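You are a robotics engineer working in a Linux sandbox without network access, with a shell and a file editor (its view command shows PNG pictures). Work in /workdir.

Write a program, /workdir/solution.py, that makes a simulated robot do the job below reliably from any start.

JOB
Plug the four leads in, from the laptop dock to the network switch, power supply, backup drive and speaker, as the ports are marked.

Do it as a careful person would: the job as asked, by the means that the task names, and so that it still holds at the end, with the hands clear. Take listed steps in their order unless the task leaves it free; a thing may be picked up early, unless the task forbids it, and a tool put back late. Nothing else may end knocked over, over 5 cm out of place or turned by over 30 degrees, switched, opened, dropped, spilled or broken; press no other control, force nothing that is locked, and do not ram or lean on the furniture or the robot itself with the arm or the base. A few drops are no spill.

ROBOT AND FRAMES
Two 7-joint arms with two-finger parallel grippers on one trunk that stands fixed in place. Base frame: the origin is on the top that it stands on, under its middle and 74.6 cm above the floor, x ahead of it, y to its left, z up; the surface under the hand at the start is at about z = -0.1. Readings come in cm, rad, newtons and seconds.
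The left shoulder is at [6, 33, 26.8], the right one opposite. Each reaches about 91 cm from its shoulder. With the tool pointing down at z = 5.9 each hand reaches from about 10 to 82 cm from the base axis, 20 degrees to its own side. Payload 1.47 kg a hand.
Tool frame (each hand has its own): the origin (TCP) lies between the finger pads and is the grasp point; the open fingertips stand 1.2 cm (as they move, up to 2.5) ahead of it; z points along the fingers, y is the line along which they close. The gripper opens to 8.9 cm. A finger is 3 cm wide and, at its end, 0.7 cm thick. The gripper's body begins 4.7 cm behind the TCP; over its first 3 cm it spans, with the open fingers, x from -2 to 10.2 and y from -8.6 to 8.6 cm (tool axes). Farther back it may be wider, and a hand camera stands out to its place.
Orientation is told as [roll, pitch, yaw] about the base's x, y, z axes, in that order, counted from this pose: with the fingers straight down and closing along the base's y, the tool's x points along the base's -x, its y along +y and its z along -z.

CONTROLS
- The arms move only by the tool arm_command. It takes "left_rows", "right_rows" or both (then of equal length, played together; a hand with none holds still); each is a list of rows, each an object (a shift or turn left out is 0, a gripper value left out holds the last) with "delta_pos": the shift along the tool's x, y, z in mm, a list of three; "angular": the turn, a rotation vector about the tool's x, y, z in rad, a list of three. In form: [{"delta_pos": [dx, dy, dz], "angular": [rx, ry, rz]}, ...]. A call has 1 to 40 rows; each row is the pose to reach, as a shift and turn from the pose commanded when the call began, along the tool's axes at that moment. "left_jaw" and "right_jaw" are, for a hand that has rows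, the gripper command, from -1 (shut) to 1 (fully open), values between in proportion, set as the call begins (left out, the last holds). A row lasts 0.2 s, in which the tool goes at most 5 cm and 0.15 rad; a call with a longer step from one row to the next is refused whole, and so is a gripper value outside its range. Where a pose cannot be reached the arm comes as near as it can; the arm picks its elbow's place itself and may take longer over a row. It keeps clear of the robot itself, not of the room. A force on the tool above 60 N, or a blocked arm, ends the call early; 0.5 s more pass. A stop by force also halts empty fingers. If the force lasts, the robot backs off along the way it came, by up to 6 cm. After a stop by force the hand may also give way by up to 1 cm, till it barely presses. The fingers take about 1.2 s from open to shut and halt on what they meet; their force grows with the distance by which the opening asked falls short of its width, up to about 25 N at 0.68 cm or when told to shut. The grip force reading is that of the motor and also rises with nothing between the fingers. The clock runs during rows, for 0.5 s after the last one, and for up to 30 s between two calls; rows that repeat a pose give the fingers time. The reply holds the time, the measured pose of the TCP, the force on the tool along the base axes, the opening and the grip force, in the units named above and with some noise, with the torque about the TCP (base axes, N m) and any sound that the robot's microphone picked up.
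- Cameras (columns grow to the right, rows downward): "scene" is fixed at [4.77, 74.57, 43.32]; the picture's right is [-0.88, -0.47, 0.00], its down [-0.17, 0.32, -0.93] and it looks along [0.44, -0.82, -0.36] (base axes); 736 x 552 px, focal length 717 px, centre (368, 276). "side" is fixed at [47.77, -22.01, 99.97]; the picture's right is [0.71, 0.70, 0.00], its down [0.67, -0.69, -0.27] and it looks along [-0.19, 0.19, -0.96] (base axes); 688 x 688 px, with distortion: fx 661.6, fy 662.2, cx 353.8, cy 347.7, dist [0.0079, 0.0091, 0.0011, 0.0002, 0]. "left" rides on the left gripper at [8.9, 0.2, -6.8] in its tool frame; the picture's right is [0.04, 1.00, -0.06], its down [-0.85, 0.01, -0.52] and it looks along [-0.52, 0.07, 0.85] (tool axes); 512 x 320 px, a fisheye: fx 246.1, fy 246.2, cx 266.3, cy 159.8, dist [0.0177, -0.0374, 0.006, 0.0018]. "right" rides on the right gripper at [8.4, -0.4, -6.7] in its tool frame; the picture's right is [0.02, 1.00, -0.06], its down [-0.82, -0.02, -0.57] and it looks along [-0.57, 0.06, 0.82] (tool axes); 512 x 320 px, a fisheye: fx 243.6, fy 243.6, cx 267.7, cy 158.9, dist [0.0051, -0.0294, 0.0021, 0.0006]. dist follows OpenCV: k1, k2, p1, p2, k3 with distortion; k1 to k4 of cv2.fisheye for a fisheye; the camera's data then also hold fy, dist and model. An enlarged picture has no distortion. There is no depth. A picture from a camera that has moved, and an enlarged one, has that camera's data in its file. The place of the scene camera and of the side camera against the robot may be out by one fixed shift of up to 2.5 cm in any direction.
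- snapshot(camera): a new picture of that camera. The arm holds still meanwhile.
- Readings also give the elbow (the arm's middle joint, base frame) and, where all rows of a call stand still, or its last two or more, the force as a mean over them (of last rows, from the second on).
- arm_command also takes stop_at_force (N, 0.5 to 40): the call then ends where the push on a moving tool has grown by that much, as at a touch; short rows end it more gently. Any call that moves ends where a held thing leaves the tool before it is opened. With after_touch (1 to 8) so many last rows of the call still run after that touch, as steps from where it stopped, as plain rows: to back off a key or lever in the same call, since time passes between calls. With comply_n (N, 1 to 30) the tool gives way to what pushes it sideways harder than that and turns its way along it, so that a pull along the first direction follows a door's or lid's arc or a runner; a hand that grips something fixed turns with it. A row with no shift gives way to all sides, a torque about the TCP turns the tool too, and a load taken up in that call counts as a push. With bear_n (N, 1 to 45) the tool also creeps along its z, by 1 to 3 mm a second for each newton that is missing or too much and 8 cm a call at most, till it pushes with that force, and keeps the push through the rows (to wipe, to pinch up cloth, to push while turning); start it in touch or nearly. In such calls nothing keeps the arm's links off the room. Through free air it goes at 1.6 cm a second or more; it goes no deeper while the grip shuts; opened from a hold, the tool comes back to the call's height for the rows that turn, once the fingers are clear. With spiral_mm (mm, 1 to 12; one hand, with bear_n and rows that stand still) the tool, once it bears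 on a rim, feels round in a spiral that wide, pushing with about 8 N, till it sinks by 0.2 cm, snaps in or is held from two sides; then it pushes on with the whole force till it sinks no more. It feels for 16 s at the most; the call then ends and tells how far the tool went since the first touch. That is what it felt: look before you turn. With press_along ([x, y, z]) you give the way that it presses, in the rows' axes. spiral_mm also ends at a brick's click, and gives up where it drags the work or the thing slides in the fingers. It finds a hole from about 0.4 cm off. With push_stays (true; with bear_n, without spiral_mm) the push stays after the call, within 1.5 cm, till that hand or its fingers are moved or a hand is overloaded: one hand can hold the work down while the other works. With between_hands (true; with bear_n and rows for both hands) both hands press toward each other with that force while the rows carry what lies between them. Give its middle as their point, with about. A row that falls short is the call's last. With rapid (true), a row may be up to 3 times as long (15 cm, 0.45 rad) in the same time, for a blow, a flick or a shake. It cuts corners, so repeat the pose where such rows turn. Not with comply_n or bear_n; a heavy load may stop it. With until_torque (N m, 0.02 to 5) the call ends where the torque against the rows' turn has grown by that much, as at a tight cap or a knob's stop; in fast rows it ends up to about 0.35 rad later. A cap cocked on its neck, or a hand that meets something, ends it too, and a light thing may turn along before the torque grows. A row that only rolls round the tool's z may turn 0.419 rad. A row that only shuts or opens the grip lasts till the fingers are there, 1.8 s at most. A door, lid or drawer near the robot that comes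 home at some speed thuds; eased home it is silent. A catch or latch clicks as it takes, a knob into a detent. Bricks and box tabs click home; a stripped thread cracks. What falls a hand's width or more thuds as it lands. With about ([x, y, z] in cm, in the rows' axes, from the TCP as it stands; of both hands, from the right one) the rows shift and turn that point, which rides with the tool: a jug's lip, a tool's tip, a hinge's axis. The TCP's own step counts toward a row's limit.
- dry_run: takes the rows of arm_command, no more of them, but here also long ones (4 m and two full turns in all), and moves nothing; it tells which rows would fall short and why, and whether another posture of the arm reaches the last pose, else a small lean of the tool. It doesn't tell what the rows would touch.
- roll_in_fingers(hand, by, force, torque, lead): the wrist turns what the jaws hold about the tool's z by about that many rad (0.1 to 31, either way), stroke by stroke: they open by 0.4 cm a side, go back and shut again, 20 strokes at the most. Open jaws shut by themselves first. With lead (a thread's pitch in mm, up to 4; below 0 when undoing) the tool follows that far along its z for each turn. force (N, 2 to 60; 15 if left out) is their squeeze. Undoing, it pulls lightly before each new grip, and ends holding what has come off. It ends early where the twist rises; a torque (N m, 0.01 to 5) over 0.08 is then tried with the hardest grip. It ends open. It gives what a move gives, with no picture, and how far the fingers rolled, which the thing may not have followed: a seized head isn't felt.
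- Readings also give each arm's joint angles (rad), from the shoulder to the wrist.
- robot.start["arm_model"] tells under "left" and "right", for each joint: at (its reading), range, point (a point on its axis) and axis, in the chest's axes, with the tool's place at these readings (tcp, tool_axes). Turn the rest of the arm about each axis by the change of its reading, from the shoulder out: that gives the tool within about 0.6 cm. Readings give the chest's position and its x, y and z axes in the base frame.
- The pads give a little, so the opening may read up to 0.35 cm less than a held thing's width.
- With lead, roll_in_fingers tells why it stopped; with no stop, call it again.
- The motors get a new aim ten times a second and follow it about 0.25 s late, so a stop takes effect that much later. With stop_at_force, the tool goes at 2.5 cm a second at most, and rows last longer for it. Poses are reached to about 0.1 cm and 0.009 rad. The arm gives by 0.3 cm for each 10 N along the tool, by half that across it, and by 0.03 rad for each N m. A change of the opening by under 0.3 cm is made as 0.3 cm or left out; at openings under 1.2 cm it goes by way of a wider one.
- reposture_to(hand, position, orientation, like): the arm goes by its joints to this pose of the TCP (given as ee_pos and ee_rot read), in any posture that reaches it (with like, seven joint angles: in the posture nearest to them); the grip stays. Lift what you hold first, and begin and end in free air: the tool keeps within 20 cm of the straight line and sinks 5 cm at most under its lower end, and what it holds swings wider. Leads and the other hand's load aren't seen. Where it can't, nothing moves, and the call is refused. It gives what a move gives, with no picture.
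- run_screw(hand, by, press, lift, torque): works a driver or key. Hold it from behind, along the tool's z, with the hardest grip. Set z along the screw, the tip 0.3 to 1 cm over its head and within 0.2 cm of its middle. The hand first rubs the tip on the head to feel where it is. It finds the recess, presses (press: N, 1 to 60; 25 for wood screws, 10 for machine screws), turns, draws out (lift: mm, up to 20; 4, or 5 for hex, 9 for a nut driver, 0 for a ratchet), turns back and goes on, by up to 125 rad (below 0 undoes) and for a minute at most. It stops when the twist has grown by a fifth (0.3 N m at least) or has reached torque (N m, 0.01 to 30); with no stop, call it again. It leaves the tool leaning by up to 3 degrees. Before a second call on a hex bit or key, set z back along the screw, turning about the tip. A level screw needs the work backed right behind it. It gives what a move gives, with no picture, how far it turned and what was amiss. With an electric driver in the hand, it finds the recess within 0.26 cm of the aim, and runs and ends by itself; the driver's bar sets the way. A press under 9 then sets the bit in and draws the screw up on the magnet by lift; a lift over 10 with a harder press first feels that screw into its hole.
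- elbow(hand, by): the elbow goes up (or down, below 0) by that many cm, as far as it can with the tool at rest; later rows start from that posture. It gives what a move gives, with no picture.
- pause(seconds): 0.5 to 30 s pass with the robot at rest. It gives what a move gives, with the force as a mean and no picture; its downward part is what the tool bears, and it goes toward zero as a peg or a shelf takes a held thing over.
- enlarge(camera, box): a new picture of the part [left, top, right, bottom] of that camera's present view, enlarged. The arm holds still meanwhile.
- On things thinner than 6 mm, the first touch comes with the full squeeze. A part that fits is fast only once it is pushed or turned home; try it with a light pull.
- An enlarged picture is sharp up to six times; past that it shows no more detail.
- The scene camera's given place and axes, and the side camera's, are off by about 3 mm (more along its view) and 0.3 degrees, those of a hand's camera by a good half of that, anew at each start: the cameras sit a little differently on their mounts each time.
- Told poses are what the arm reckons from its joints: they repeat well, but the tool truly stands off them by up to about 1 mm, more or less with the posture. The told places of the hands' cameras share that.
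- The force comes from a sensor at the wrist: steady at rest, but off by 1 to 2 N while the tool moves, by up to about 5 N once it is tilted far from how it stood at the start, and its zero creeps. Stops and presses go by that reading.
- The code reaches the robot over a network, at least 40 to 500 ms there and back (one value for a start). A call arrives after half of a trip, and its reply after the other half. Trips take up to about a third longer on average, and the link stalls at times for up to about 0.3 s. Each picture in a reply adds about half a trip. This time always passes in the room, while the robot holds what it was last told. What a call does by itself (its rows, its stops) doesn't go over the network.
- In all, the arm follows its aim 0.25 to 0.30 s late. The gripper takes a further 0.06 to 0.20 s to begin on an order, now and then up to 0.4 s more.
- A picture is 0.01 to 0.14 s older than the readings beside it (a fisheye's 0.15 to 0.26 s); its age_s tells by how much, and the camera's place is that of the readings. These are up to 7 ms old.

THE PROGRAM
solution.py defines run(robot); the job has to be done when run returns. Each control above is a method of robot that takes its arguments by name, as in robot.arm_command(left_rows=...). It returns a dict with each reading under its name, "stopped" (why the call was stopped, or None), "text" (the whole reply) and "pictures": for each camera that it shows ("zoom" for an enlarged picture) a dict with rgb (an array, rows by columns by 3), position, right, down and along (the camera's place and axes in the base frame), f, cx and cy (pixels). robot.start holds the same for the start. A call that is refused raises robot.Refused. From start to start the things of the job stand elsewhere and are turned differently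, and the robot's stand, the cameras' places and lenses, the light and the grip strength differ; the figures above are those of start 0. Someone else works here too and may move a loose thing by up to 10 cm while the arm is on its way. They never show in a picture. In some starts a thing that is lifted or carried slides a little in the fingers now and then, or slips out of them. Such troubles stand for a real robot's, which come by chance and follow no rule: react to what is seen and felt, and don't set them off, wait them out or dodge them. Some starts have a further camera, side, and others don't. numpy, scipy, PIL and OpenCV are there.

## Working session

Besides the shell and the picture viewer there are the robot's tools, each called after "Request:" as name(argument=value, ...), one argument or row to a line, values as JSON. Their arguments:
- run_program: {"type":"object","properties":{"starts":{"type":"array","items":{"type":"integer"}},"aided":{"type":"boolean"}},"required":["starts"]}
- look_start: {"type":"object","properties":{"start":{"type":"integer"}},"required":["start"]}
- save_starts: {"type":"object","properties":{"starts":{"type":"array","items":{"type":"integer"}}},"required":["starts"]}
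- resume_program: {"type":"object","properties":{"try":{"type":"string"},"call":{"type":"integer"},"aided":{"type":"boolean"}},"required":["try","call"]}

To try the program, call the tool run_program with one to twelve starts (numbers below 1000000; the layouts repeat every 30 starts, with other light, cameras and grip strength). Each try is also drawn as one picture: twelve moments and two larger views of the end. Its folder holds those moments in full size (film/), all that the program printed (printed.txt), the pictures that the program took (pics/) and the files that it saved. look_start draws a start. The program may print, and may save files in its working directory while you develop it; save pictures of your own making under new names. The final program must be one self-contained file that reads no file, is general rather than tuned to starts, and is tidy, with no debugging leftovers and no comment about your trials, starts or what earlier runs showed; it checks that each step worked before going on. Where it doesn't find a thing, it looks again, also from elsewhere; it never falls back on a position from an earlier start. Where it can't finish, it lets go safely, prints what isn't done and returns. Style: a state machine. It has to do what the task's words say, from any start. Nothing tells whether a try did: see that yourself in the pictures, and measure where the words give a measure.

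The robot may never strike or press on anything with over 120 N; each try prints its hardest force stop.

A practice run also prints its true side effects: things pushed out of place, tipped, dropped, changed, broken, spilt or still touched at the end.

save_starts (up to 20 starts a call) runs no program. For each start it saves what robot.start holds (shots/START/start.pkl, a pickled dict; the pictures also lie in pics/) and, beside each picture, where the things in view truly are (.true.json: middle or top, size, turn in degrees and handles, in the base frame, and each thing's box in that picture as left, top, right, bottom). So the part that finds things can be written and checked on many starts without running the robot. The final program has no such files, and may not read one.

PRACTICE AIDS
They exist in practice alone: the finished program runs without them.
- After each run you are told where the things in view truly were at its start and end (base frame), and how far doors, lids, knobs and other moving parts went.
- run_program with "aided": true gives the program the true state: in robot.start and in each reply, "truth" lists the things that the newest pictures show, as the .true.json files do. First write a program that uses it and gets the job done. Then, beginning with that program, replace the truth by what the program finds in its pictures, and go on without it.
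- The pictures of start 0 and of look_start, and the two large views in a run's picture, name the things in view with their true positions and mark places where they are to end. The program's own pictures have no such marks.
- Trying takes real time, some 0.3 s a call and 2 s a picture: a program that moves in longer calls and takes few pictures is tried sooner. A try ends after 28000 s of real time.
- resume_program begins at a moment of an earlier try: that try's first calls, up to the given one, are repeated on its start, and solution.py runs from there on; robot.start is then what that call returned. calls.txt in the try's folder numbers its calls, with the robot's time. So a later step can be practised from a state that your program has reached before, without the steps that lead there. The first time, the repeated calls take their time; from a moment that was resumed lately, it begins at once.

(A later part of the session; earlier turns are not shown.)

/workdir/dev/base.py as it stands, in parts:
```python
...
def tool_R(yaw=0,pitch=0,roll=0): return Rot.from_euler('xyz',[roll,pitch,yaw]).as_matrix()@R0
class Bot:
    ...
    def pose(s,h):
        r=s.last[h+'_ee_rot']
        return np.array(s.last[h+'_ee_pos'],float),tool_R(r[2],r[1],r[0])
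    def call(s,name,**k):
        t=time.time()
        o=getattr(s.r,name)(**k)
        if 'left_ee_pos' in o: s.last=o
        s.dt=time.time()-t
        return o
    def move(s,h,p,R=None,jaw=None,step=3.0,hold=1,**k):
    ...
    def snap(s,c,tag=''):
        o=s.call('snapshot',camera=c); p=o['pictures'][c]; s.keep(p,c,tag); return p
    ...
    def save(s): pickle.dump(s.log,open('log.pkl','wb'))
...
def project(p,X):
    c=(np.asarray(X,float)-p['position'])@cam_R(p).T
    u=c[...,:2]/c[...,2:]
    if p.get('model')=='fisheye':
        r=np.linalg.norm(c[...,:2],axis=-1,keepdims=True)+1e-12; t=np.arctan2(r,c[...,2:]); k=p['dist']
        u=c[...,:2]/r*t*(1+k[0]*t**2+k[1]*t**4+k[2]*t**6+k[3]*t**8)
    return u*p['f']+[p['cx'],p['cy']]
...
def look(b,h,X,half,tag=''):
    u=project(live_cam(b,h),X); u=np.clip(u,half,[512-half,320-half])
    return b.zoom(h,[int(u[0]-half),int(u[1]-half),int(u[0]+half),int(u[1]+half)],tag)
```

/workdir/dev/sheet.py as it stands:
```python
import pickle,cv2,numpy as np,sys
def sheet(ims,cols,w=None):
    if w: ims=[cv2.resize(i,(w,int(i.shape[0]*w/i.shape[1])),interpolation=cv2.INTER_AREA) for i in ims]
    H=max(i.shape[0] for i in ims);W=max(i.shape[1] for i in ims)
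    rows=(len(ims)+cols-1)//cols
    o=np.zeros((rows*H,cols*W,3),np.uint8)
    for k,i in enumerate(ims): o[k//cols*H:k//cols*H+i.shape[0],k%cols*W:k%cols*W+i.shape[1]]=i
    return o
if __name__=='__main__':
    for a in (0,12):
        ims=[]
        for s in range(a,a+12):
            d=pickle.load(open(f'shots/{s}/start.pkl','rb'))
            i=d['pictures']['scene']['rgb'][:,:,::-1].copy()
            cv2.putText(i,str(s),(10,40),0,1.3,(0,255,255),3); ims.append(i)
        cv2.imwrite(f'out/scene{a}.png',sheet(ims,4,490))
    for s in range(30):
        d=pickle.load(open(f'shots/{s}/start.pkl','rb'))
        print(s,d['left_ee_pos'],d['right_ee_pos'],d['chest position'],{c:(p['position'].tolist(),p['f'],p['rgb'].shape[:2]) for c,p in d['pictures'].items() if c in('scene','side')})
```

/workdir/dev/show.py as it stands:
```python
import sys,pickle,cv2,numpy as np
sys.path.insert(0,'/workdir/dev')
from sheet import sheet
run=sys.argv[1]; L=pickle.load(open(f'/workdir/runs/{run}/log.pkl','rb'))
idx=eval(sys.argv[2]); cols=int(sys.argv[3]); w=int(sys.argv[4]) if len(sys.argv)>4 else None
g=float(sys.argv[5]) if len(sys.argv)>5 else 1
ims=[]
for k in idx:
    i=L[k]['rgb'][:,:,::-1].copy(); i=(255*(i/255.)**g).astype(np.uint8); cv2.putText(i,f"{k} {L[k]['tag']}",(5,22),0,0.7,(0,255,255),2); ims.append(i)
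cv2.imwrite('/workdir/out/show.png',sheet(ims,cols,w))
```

Request:
run_program(
  starts=[0],
  aided=true,
)

```text
start 0: the program ran to its end; ended at 141 s after 115 calls; force stops 1, the hardest at 60 N; side effects: none; picture: runs/005_start0/film.png
truly, at the start (base frame, cm): network lead middle [21.2, 10.4, 0.1]; network plug middle [36.7, -0.7, 0.5], turned -101.0 degrees; network plug middle [30.3, 26.1, 0.5], turned -94.0 degrees; power lead middle [31.8, 7.1, 0.1]; power plug middle [36.8, 5.3, 0.5], turned -30.0 degrees; power plug middle [39.8, 14.4, 0.5], turned -64.0 degrees; drive lead middle [39.8, -15.7, 0.1]; drive plug middle [48.6, -11.9, 0.4], turned -109.0 degrees; drive plug middle [44.2, -17.6, 0.4], turned -44.0 degrees; sound lead middle [33.9, -28.4, 0.1]; sound plug middle [32.0, -7.1, 0.5], turned -36.0 degrees; sound plug middle [49.1, -29.4, 0.5], turned -17.0 degrees
truly, at the end (base frame, cm): network lead middle [21.2, 10.4, 0.1]; network plug middle [36.7, -0.7, 0.5], turned -101.0 degrees; network plug middle [30.3, 26.1, 0.5], turned -94.0 degrees; power lead middle [31.8, 7.1, 0.1]; power plug middle [36.8, 5.3, 0.5], turned -30.0 degrees; power plug middle [39.8, 14.4, 0.5], turned -64.0 degrees; drive lead middle [39.8, -15.7, 0.1]; drive plug middle [48.6, -11.9, 0.4], turned -109.0 degrees; drive plug middle [44.2, -17.6, 0.4], turned -44.0 degrees; sound lead middle [33.9, -28.4, 0.1]; sound plug middle [32.0, -7.1, 0.5], turned -36.0 degrees; sound plug middle [49.1, -29.4, 0.5], turned -17.0 degrees
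 'grasp_force': 0.0}, None, 79.8)
({'ee_pos': [38.6, -0.64, 4.99], 'ee_rot': [-0.003, 0.653, -0.197], 'wrist_force': [0.2, -0.1, 0.1], 'opening': 8.9, 'grasp_force': 0.0}, None, 85.7)
({'ee_pos': [35.87, -2.75, 5.02], 'ee_rot': [0.002, -0.199, 1.377], 'wrist_force': [0.3, -0.4, -0.3], 'opening': 8.9, 'grasp_force': 0.0}, None, 92.3)
({'ee_pos': [34.85, -0.03, 6.05], 'ee_rot': [0.0, 0.007, -0.19], 'wrist_force': [0.3, -0.2, 0.2], 'opening': 8.9, 'grasp_force': 0.2}, None, 98.8)
({'ee_pos': [36.52, 4.27, 9.96], 'ee_rot': [-0.11, 0.389, 0.506], 'wrist_force': [0.0, -0.1, 0.4], 'opening': 8.9, 'grasp_force': 0.1}, None, 103.0)
({'ee_pos': [35.1, 6.81, 4.96], 'ee_rot': [-0.004, -0.199, -0.522], 'wrist_force': [0.3, 0.5, 0.1], 'opening': 8.9, 'grasp_force': 0.1}, None, 108.5)
({'ee_pos': [35.54, 3.85, 6.07], 'ee_rot': [-0.002, 0.002, 1.039], 'wrist_force': [0.0, 0.6, 0.2], 'opening': 8.9, 'grasp_force': 0.1}, None, 115.0)
clock: 125.6
left_ee_pos: [36.05, 19.97, 2.38]
left_ee_rot: [-0.001, 0.0, 0.002]
left_wrist_force: [0.3, 0.2, 0.3]
left_wrist_torque: [-0.02, -0.02, -0.02]
left_opening: 1.31
left_grasp_force: 0.2
left_joint angles: [0.747, 0.005, -0.337, 2.761, 0.009, 0.375, -2.738]
left_elbow: [10.88, 30.79, 56.09]
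right_ee_pos: [30.03, -24.96, 11.92]
right_ee_rot: [0.004, -0.002, 0.005]
right_wrist_force: [0.1, -0.2, -0.1]
right_wrist_torque: [0.03, 0.02, 0.01]
right_opening: 8.9
right_grasp_force: 0.0
right_joint angles: [1.515, -1.44, -1.134, 2.817, -1.117, 1.576, -1.925]
right_elbow: [9.19, -61.99, 32.8]
left joints allow a turn about the tool's z of: [0.349, -5.76]
chest position: [0.0, 0.01, 26.8]
chest axes: [[1.0, 0.0, 0.0], [0.0, 1.0, 0.0], [0.0, 0.0, 1.0]]
stops so far: 1, the hardest at 60 N
stopped in row 14 (left hand): the force on the tool changed by as much as was asked; the commanded pose now lies on the row's line, as far along as the tool got
({'ee_pos': [36.03, 19.98, 2.38], 'ee_rot': [-0.001, 0.0, 0.002], 'wrist_force': [0.0, 0.2, -0.1], 'opening': 1.31, 'grasp_force': 0.0}, None, 127.2)
({'ee_pos': [36.03, 19.98, 2.38], 'ee_rot': [-0.001, 0.002, 0.002], 'wrist_force': [-0.2, 0.3, -0.1], 'opening': 1.31, 'grasp_force': 0.1}, None, 128.0)
({'ee_pos': [35.8, -2.63, 6.29], 'ee_rot': [0.004, -0.437, 1.485], 'wrist_force': [-0.1, -0.2, -0.4], 'opening': 8.9, 'grasp_force': 0.1}, None, 131.3)
({'ee_pos': [35.99, 15.02, 20.05], 'ee_rot': [-0.004, 0.001, 2.073], 'wrist_force': [-0.3, 0.3, -0.4], 'opening': 3.14, 'grasp_force': 0.1}, None, 140.8)
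```

```bash
cd /workdir; head -13 runs/005_start0/printed.txt | cut -c1-330; grep -v -E "arm_command$|enlarge$" runs/005_start0/calls.txt; python dev/show.py 005_start0 "range(32,50)" 6 330
```

```text
({'ee_pos': [45.32, -16.02, 7.21], 'ee_rot': [0.0, 0.653, 0.796], 'wrist_force': [-0.4, -0.1, 0.3], 'opening': 8.9, 'grasp_force': 0.2}, 'stopped in row 3 (right hand): the force on the tool passed its limit at 60 N (the readings are from after the stop); the commanded pose is now the measured one', 48.8)
({'ee_pos': [42.91, -15.87, 5.0], 'ee_rot': [-0.002, -0.206, -0.768], 'wrist_force': [-0.1, -0.3, 0.3], 'opening': 8.9, 'grasp_force': 0.0}, None, 55.2)
({'ee_pos': [42.58, -18.69, 6.17], 'ee_rot': [0.004, 0.001, 0.801], 'wrist_force': [-0.1, -0.1, 0.0], 'opening': 8.9, 'grasp_force': 0.1}, None, 61.6)
({'ee_pos': [32.82, -5.25, 5.08], 'ee_rot': [0.002, 0.649, 0.942], 'wrist_force': [-0.2, -0.1, 0.2], 'opening': 8.9, 'grasp_force': 0.0}, None, 66.5)
({'ee_pos': [30.54, -5.6, 5.08], 'ee_rot': [-0.002, -0.201, -0.627], 'wrist_force': [0.4, 0.3, 0.1], 'opening': 8.9, 'grasp_force': 0.2}, None, 73.3)
({'ee_pos': [30.54, -8.39, 6.12], 'ee_rot': [-0.002, -0.002, 0.937], 'wrist_force': [0.7, 0.0, -0.2], 'opening': 8.9, 'grasp_force': 0.0}, None, 79.8)
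({'ee_pos': [38.6, -0.64, 4.99], 'ee_rot': [-0.003, 0.653, -0.197], 'wrist_force': [0.2, -0.1, 0.1], 'opening': 8.9, 'grasp_force': 0.0}, None, 85.7)
({'ee_pos': [35.87, -2.75, 5.02], 'ee_rot': [0.002, -0.199, 1.377], 'wrist_force': [0.3, -0.4, -0.3], 'opening': 8.9, 'grasp_force': 0.0}, None, 92.3)
({'ee_pos': [34.85, -0.03, 6.05], 'ee_rot': [0.0, 0.007, -0.19], 'wrist_force': [0.3, -0.2, 0.2], 'opening': 8.9, 'grasp_force': 0.2}, None, 98.8)
({'ee_pos': [36.52, 4.27, 9.96], 'ee_rot': [-0.11, 0.389, 0.506], 'wrist_force': [0.0, -0.1, 0.4], 'opening': 8.9, 'grasp_force': 0.1}, None, 103.0)
({'ee_pos': [35.1, 6.81, 4.96], 'ee_rot': [-0.004, -0.199, -0.522], 'wrist_force': [0.3, 0.5, 0.1], 'opening': 8.9, 'grasp_force': 0.1}, None, 108.5)
({'ee_pos': [35.54, 3.85, 6.07], 'ee_rot': [-0.002, 0.002, 1.039], 'wrist_force': [0.0, 0.6, 0.2], 'opening': 8.9, 'grasp_force': 0.1}, None, 115.0)
clock: 125.6
103 127.2 s pause
```

View /workdir/out/show.png

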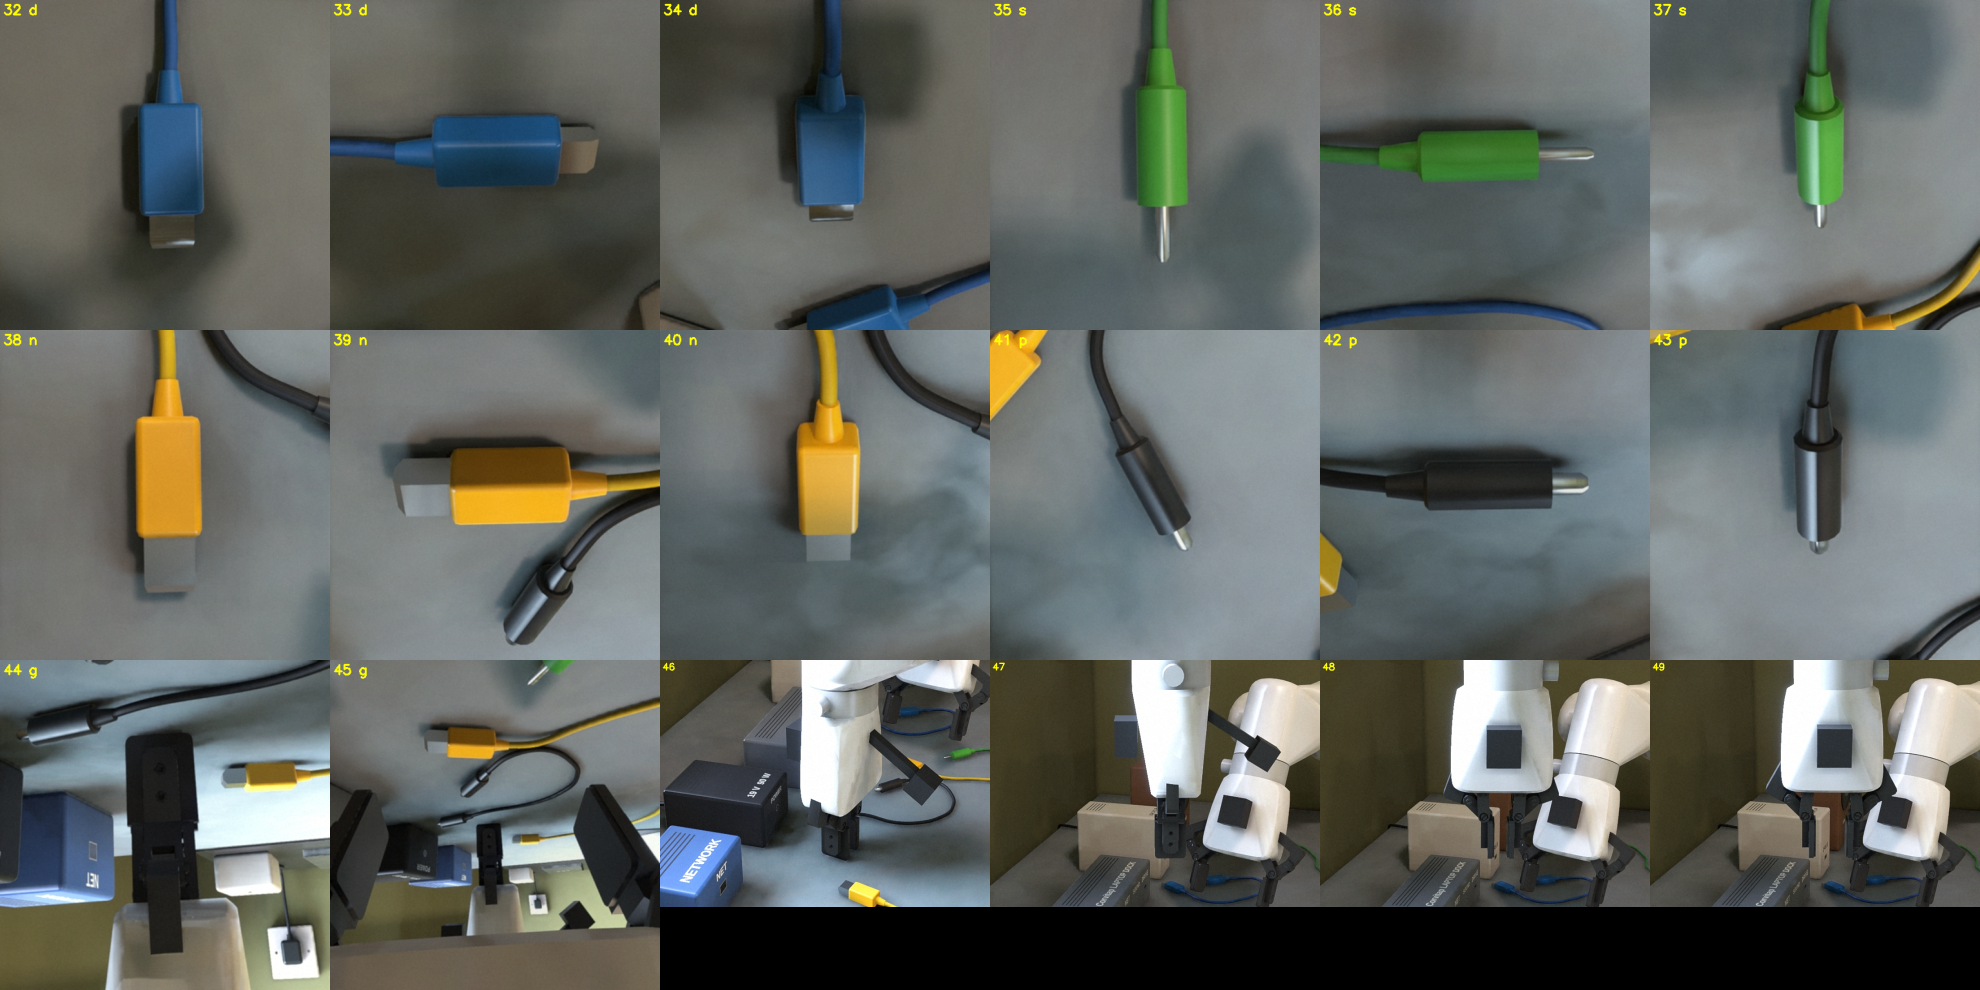

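View /workdir/runs/005_start0/film.png

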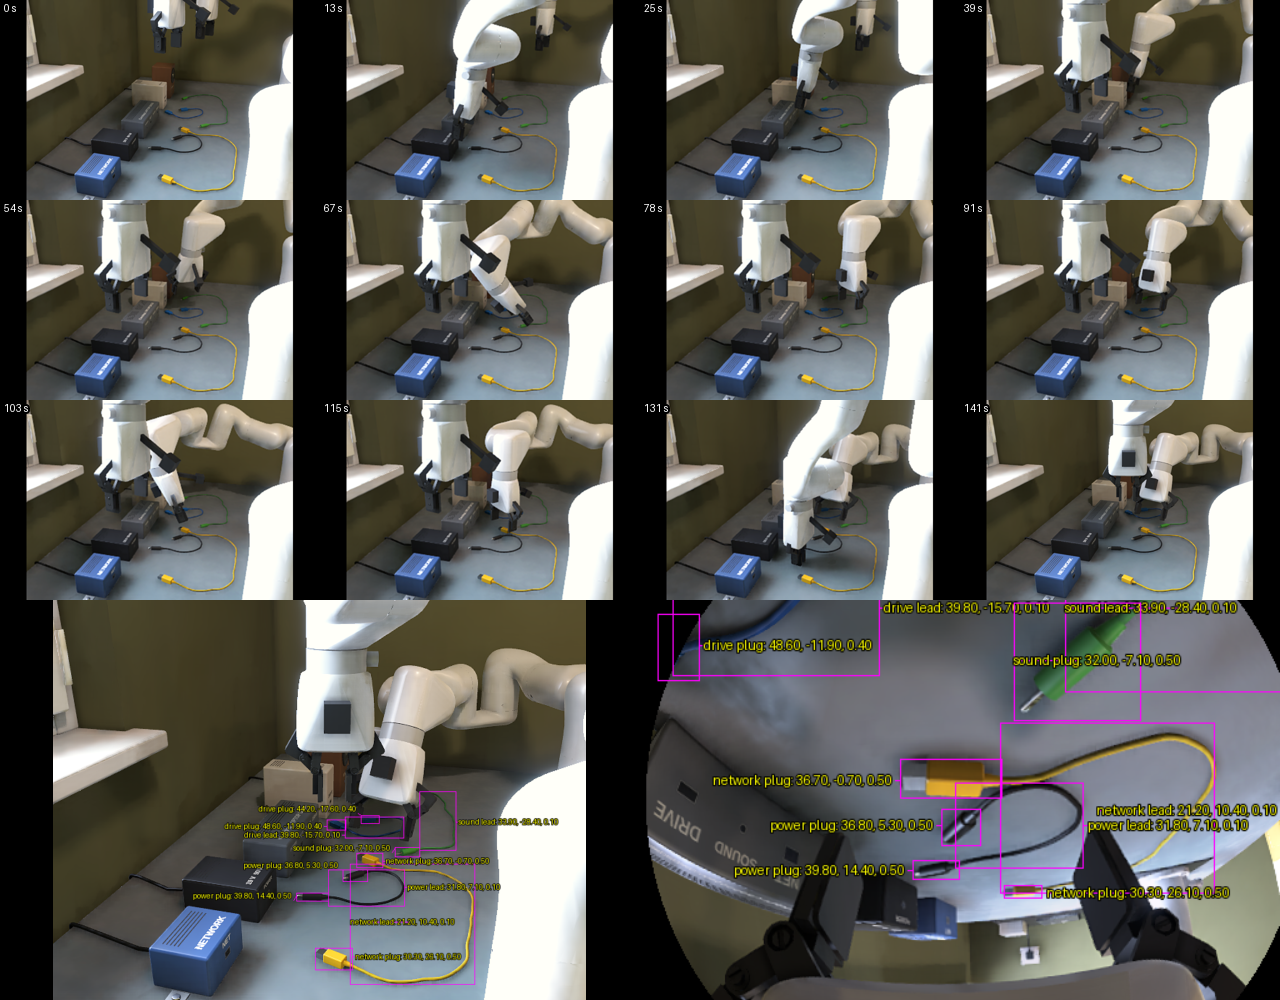

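```bash
cd /workdir; cat > dev/t2.py <<'E'
import sys; sys.path.insert(0,'/workdir/dev')
from base import *
from sheet import sheet
from scipy.optimize import minimize
L=pickle.load(open('/workdir/runs/005_start0/log.pkl','rb'))
np.set_printoptions(precision=3,suppress=True)
ports=[('sw',41.07,34.18),('su',44.37,20.07),('dP',47.2,8.0),('dN',48.18,3.68),('dS',49.07,-.67),('dD',49.95,-4.95),('dr',53.03,-17.21),('sp',56.23,-31.31)]
def rect(p,P,yaw,ur,vr,res):
    t=np.array([np.sin(yaw),-np.cos(yaw),0])
    u=np.arange(ur[0],ur[1]+1e-9,res);v=np.arange(vr[1],vr[0]-1e-9,-res)
    X=P+u[None,:,None]*t+v[:,None,None]*np.array([0,0,1.])
    m=project(p,X).astype(np.float32)
    return cv2.remap(p['rgb'],m,None,cv2.INTER_CUBIC)
def hp(i):
    g=i.astype(np.float32).mean(2); g=cv2.GaussianBlur(g,(0,0),1.5)-cv2.GaussianBlur(g,(0,0),8); return (g-g.mean())/g.std()
ims=[];big=[];out=[]
for k,(nm,x,y) in enumerate(ports):
    a,b=L[4*k],L[4*k+2]; yaw=np.radians(13.1);n=np.array([np.cos(yaw),np.sin(yaw),0]);P=np.array([x,y,2.7])
    def f(v): return -(hp(rect(a,P+n*v[0],yaw+v[1],(-2,2),(-.8,2.3),.02))*hp(rect(b,P+n*v[0]+v[2]*np.array([n[1],-n[0],0]),yaw+v[1],(-2,2),(-.8,2.3),.02))).mean()
    d0=min(np.arange(-.6,.6,.05),key=lambda d:f([d,0,0]))
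    r=minimize(f,[d0,0,0],method='Nelder-Mead',options=dict(initial_simplex=np.array([d0,0,0])+np.r_[np.zeros((1,3)),np.eye(3)*.02],xatol=1e-3))
    P=P+n*r.x[0];yw=yaw+r.x[1]
    print(nm,P,P@n,np.degrees(yw),r.x[2],r.fun)
    ims.append(rect(a,P,yaw,(-2.2,2.2),(-1,2.6),.01)); big.append(rect(L[4*k+1],P,yaw,(-7,7),(-3.5,8),.03))
    out.append((nm,P,yaw,a))
pickle.dump(out,open('/workdir/out/ports0.pkl','wb'))
def st(i): return np.clip(i*(230/np.percentile(i,99)),0,255).astype(np.uint8)[:,:,::-1]
cv2.imwrite('/workdir/out/show.png',sheet([st(i) for i in ims+big],4))
E
python dev/t2.py
```

```text
sw [40.856 34.13   2.7  ] 47.52824186539283 13.275410841640504 -0.027184264848412958 -0.9919294714927673
su [44.149 20.018  2.7  ] 47.53695764178738 13.10794372714153 -0.0002428297578065972 -0.9948089122772217
dP [46.978  7.948  2.7  ] 47.55691176039883 13.220905091188616 0.04231589593423524 -0.9932456016540527
dN [48.006  3.64   2.7  ] 47.582023400742465 13.078135727765886 0.027766318312592797 -0.9887517690658569
dS [48.957 -0.696  2.7  ] 47.524884374567044 13.211680758947164 0.01792977547713718 -0.9940043091773987
dD [49.946 -4.951  2.7  ] 47.52411013642035 13.145099465922126 0.016196058327441337 -0.9920812249183655
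dr [ 52.855 -17.251   2.7  ] 47.56968447820555 13.001254986852874 0.004883899436197506 -0.9923641681671143
sp [ 56.11  -31.338   2.7  ] 47.54719423482123 12.812834320557084 -0.004181735144155254 -0.9952266216278076
```

View /workdir/out/show.png

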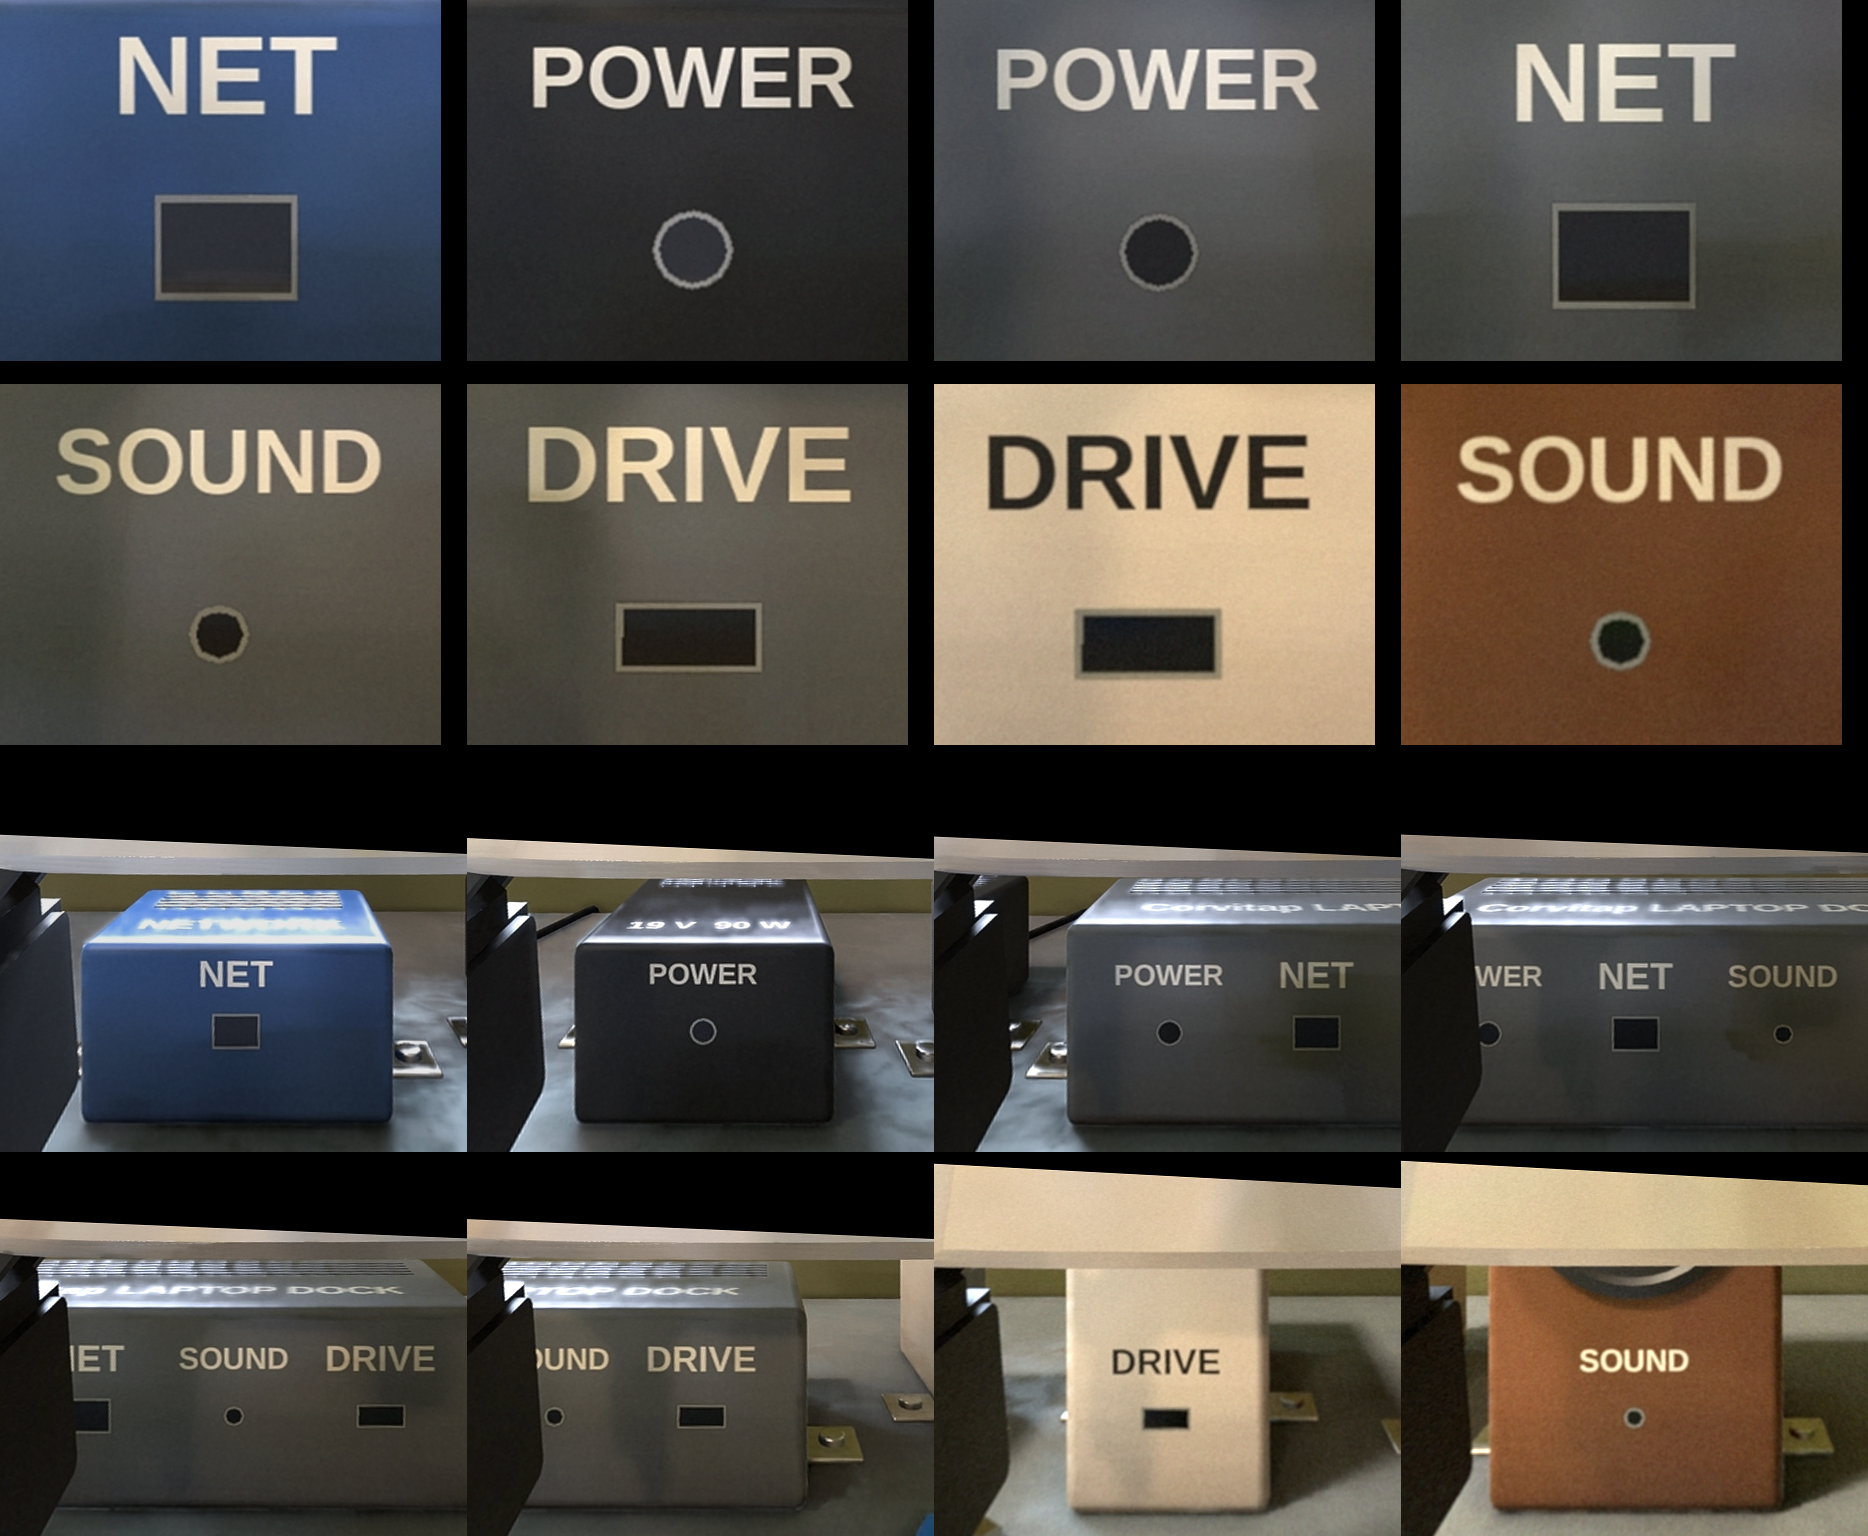

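```bash
cd /workdir; cat > dev/t3.py <<'E'
import sys; sys.path.insert(0,'/workdir/dev')
from base import *
from sheet import sheet
L=pickle.load(open('/workdir/runs/005_start0/log.pkl','rb'))
def rect(p,P,U,V,ur,vr,res,grid=1):
    u=np.arange(ur[0],ur[1]+1e-9,res);v=np.arange(vr[1],vr[0]-1e-9,-res)
    X=P+u[None,:,None]*U+v[:,None,None]*V
    i=cv2.remap(p['rgb'],project(p,X).astype(np.float32),None,cv2.INTER_CUBIC)[:,:,::-1].copy()
    i=(255*(i/255.)**.7).astype(np.uint8)
    for a in np.arange(np.ceil(ur[0]),ur[1],grid):
        for b in np.arange(np.ceil(vr[0]),vr[1],grid):
            cv2.circle(i,(int(round((a-ur[0])/res)),int(round((vr[1]-b)/res))),2 if a==0 and b==0 else 1,(0,0,255),-1)
    return i
ims=[]
for k,x,y,a,z in((32,44.2,-17.6,46,.35),(33,44.2,-17.6,46,.35),(35,32,-7.1,54,.45),(36,32,-7.1,54,.45),(38,36.7,-.7,-11,.5),(39,36.7,-.7,-11,.5),(41,36.8,5.3,60,.45),(42,36.8,5.3,60,.45)):
    a=np.radians(a);U=np.array([np.cos(a),np.sin(a),0]);V=np.array([-U[1],U[0],0])
    ims.append(rect(L[k],np.array([x,y,z]),U,V,(-4,3),(-1.2,1.2),.01))
A=sheet(ims,2)
Z=np.array([0,0,1.])
g=[rect(L[44],np.array([36.03,19.98-1.1,2.38]),np.array([1.,0,0]),Z,(-4,4),(-3,8),.025),
rect(L[47],np.array([36,15,20.]),np.array([np.cos(.5),np.sin(.5),0]),Z,(-13,7),(-3,20),.05),
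rect(L[48],np.array([36,15,20.]),np.array([-np.sin(2.07),np.cos(2.07),0]),Z,(-10,10),(-3,20),.05),
rect(L[49],np.array([36,15,20.]),np.array([-np.sin(2.07),np.cos(2.07),0]),Z,(-2,8),(-3,8),.025)]
B=sheet(g,2)
o=np.zeros((max(len(A),len(B)),A.shape[1]+B.shape[1],3),np.uint8);o[:len(A),:A.shape[1]]=A;o[:len(B),A.shape[1]:]=B
cv2.imwrite('/workdir/out/show.png',o)
E
python dev/t3.py
```

```text
(no output)
```

View /workdir/out/show.png

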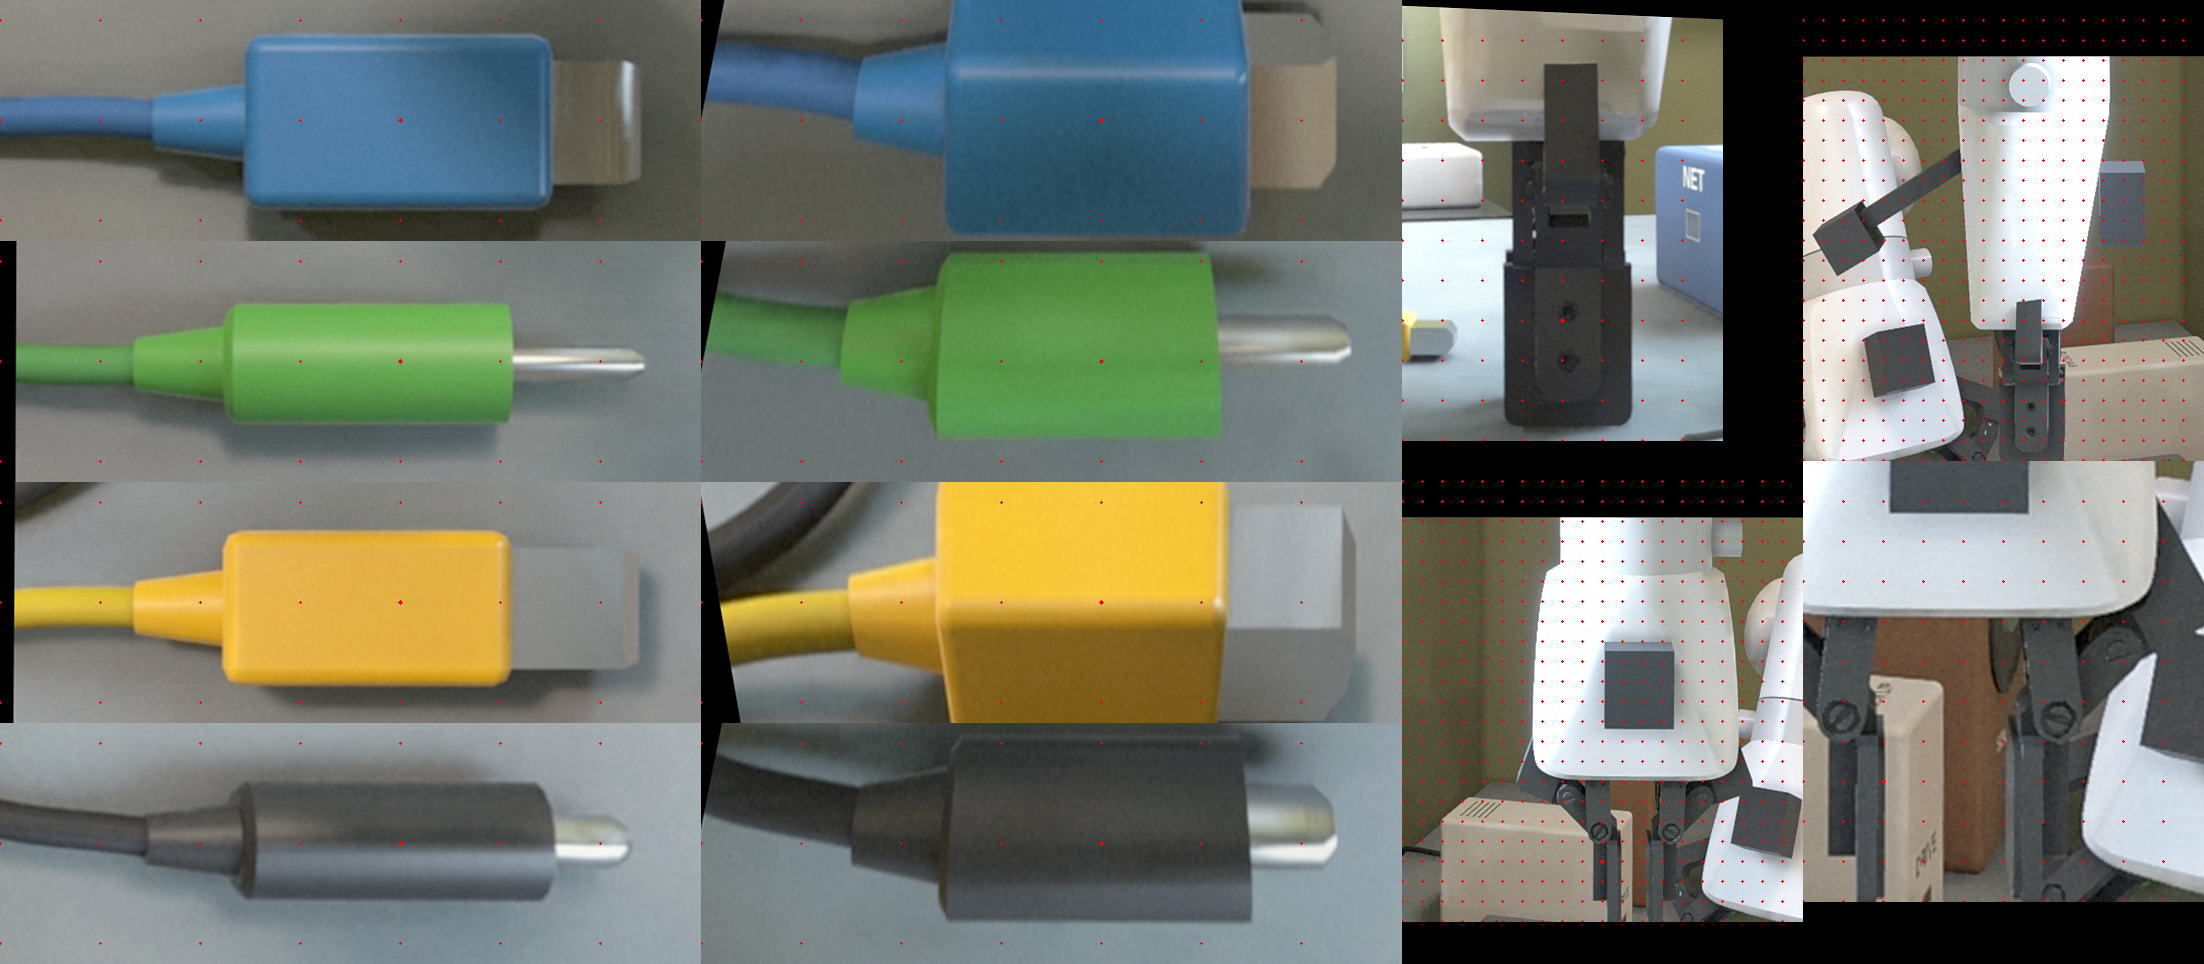

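```bash
cd /workdir; cat dev/base.py > solution.py; cat >> solution.py <<'E'
def brief(o,h,tag=''):
    ex=[l for l in o['text'].split('\n') if not l.startswith(('left','right','chest','clock'))]
    print(tag,*[o[h+'_'+k] for k in ('ee_pos','ee_rot','wrist_force','opening','grasp_force')],o['clock'],[e[:110] for e in ex])
def run(robot):
    b=Bot(robot)
    yaw=np.radians(13.1); n=np.array([np.cos(yaw),np.sin(yaw),0]); t=np.array([-n[1],n[0],0]); Z=np.array([0,0,1.])
    ports={'sw':(40.87,34.07),'su':(44.16,19.96),'dP':(46.99,7.91),'dN':(48.0,3.61),'dS':(48.96,-.69),'dD':(49.95,-4.97),'dr':(52.84,-17.19),'sp':(56.11,-31.33)}
    G={'network':(1.3,.65,1.2),'power':(.9,.6,1.5),'drive':(.9,.5,1.5),'sound':(1.4,.6,1.15)}
    b.move('right',[35,-35,25],tool_R())
    for kind,port,h in(('network','dN','left'),('network','sw','left'),('power','dP','left'),('power','su','left'),('drive','dD','right'),('sound','dS','right'),('sound','sp','right')):
        t0=time.time()
        b.move('left',[35,35 if h=='right' else 15,25],tool_R())
        b.move(h,[35,15 if h=='left' else -15,25],tool_R(),jaw=-0.3)
        b.snap(h)
        T=[q for q in b.last['truth'] if q['name']==kind+' plug'] if isinstance(b.last['truth'],list) else [q for q in b.last['truth']['things'] if q['name']==kind+' plug']
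        T.sort(key=lambda q:abs(q['centre'][1])); q=T[0 if port[1].isupper() else -1]; print('=====',kind,port,q)
        tip,hz,front=G[kind]; a=np.radians(q['yaw']+90); u=np.array([np.cos(a),np.sin(a),0]); back=2.05
        g=np.array(q['centre'])+u*(front-back); g[2]=2.38+.1
        b.move(h,g+3*Z,tool_R(a))
        brief(b.move(h,g,tool_R(a),step=.5,hold=3),h,'down')
        brief(b.move(h,g,tool_R(a),jaw=-1,hold=5),h,'shut')
        def held(tag): 
            p,R=b.pose(h); look(b,h,p+R@np.array([-1.5,0,2.]),50,tag)
        held('shut')
        b.move(h,g+3*Z)
        P=np.array([*ports[port],g[2]-hz+2.8])
        b.move(h,P-n*(back+tip+2),tool_R(yaw),step=1.5)
        brief(b.move(h,P-n*(back+tip+.3),tool_R(yaw),hold=3),h,'pre'); held('pre')
        b.move(h,P-n*(back+tip+.3),tool_R(yaw),hold=3)
        for f in (4,12,25):
            o=b.move(h,P-n*(back-.8),tool_R(yaw),step=.1,stop_at_force=f); brief(o,h,'in %.2f'%((b.pose(h)[0]-P)@n+back))
            if f==4 and (b.pose(h)[0]-P)@n+back<-tip+.35:
                held('miss')
                o=b.call('arm_command',**{h+'_rows':[{}]*5},bear_n=15,spiral_mm=3,press_along=[-1,0,0]); brief(o,h,'spiral %.2f'%((b.pose(h)[0]-P)@n+back)); print(o['text'][-400:])
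        held('in')
        p=b.pose(h)[0]
        o=b.move(h,p-n*.5,step=.03,stop_at_force=3); brief(o,h,'pull %.2f'%((b.pose(h)[0]-P)@n+back))
        o=b.move(h,p+n*.5,step=.05,stop_at_force=20); brief(o,h,'again %.2f'%((b.pose(h)[0]-P)@n+back))
        brief(b.move(h,b.pose(h)[0],jaw=-.45,hold=5),h,'open')
        b.move(h,b.pose(h)[0]+5*Z-n,step=1); look(b,h,np.array([*ports[port],2.7])-n,60,'after'); print('real',time.time()-t0)
    b.save()
E
```

```text
(no output)
```

Request:
run_program(
  starts=[0],
  aided=true,
)

```text
start 0: the program ran to its end; ended at 288 s after 162 calls; force stops 1, the hardest at 73 N; side effects: none; picture: runs/006_start0/film.png
truly, at the start (base frame, cm): network lead middle [21.2, 10.4, 0.1]; network plug middle [36.7, -0.7, 0.5], turned -101.0 degrees; network plug middle [30.3, 26.1, 0.5], turned -94.0 degrees; power lead middle [31.8, 7.1, 0.1]; power plug middle [36.8, 5.3, 0.5], turned -30.0 degrees; power plug middle [39.8, 14.4, 0.5], turned -64.0 degrees; drive lead middle [39.8, -15.7, 0.1]; drive plug middle [48.6, -11.9, 0.4], turned -109.0 degrees; drive plug middle [44.2, -17.6, 0.4], turned -44.0 degrees; sound lead middle [33.9, -28.4, 0.1]; sound plug middle [32.0, -7.1, 0.5], turned -36.0 degrees; sound plug middle [49.1, -29.4, 0.5], turned -17.0 degrees
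truly, at the end (base frame, cm): network lead middle [32.3, 13.9, 0.7]; network plug middle [46.9, 3.2, 2.8], turned -77.0 degrees; network plug middle [39.8, 33.7, 2.8], turned -77.0 degrees; power lead middle [37.0, 12.3, 1.4]; power plug middle [45.6, 7.4, 2.8], turned -77.0 degrees; power plug middle [42.8, 19.5, 2.8], turned -78.0 degrees; drive lead middle [39.8, -12.8, 0.8]; drive plug middle [48.6, -5.4, 2.8], turned -77.0 degrees; drive plug middle [44.6, -17.4, 0.4], turned -65.0 degrees; sound lead middle [38.3, -20.2, 0.4]; sound plug middle [47.9, -1.1, 2.8], turned -77.0 degrees; sound plug middle [49.4, -29.4, 0.5], turned -36.0 degrees
ed pose now l']
in 0.14 [47.12, -1.23, 4.76] [0.0, 0.012, 0.223] [-15.2, -12.1, 7.8] 1.22 24.6 224.7 []
pull 0.13 [47.11, -1.2, 4.76] [0.005, 0.003, 0.222] [-6.0, -5.8, 3.0] 1.22 24.9 228.9 []
again 0.14 [47.12, -1.2, 4.76] [0.004, 0.009, 0.223] [-14.5, -9.6, 6.9] 1.22 25.2 231.9 []
open [47.13, -1.21, 4.76] [0.004, 0.01, 0.223] [0.3, 0.0, 0.0] 2.43 0.1 234.5 []
real 47.64083194732666
===== sound sp {'name': 'sound plug', 'centre': [49.4, -29.4, 0.5], 'size': [1.2, 1.2, 5.1], 'yaw': -36.0, 'tilt': 90, 'foot_top_z': [-0.2, 1.1]}
down [48.28, -29.7, 5.71] [0.002, 0.004, 0.9] [0.3, 0.0, 0.2] 3.17 0.2 244.0 []
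shut [48.28, -29.73, 5.44] [0.004, 0.004, 0.9] [0.0, 0.2, 0.3] 0.0 20.2 245.3 []
pre [51.31, -32.01, 4.4] [-0.004, -0.077, 0.23] [-42.1, -6.4, -3.1] 0.0 20.3 250.2 []
in -2.85 [51.25, -32.06, 4.45] [-0.003, -0.07, 0.229] [0.0, -0.4, -0.3] 0.0 0.1 252.3 ['stops so far: 1, the hardest at 73 N', 'stopped in row 3 (right hand): the force on the tool changed by as much as was asked; the commanded pose now l']
spiral -2.78 [51.3, -31.98, 4.51] [0.002, -0.08, 0.241] [-7.7, 2.1, 0.3] 0.0 0.0 269.4 ['the right tool went since the first touch: [0.0, 0.05, 0.12]', 'stops so far: 1, the hardest at 73 N']
ening: 0.0
right_grasp_force: 0.0
right_joint angles: [1.789, -1.595, -1.511, 2.255, -1.599, 1.569, -2.48]
right_elbow: [17.5, -60.5, 26.4]
right joints allow a turn about the tool's z of: [5.585, -0.524]
the right tool went since the first touch: [0.0, 0.05, 0.12]
chest position: [0.0, 0.01, 26.8]
chest axes: [[1.0, 0.0, 0.0], [0.0, 1.0, 0.0], [0.0, 0.0, 1.0]]
stops so far: 1, the hardest at 73 N
in -2.62 [51.47, -31.99, 4.44] [-0.005, -0.097, 0.229] [-0.2, 0.3, -0.4] 0.0 0.1 271.4 ['stops so far: 1, the hardest at 73 N', 'stopped in row 7 (right hand): the force on the tool changed by as much as was asked; the commanded pose now l']
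in -2.43 [51.64, -31.89, 4.35] [-0.002, -0.124, 0.227] [0.5, -0.5, 0.0] 0.0 0.0 274.3 ['stops so far: 1, the hardest at 73 N', 'stopped in row 12 (right hand): the force on the tool changed by as much as was asked; the commanded pose now ']
pull -2.95 [51.13, -32.01, 4.29] [-0.002, -0.117, 0.227] [0.4, -0.4, 0.1] 0.0 0.0 278.6 ['stops so far: 1, the hardest at 73 N']
again -2.24 [51.81, -31.8, 4.29] [0.0, -0.141, 0.227] [-10.1, -4.2, -1.6] 0.0 0.0 283.6 ['stops so far: 1, the hardest at 73 N']
open [51.81, -31.76, 4.28] [0.002, -0.141, 0.227] [0.2, -0.2, -0.1] 2.4 0.0 286.4 ['stops so far: 1, the hardest at 73 N']
real 37.263188123703
```

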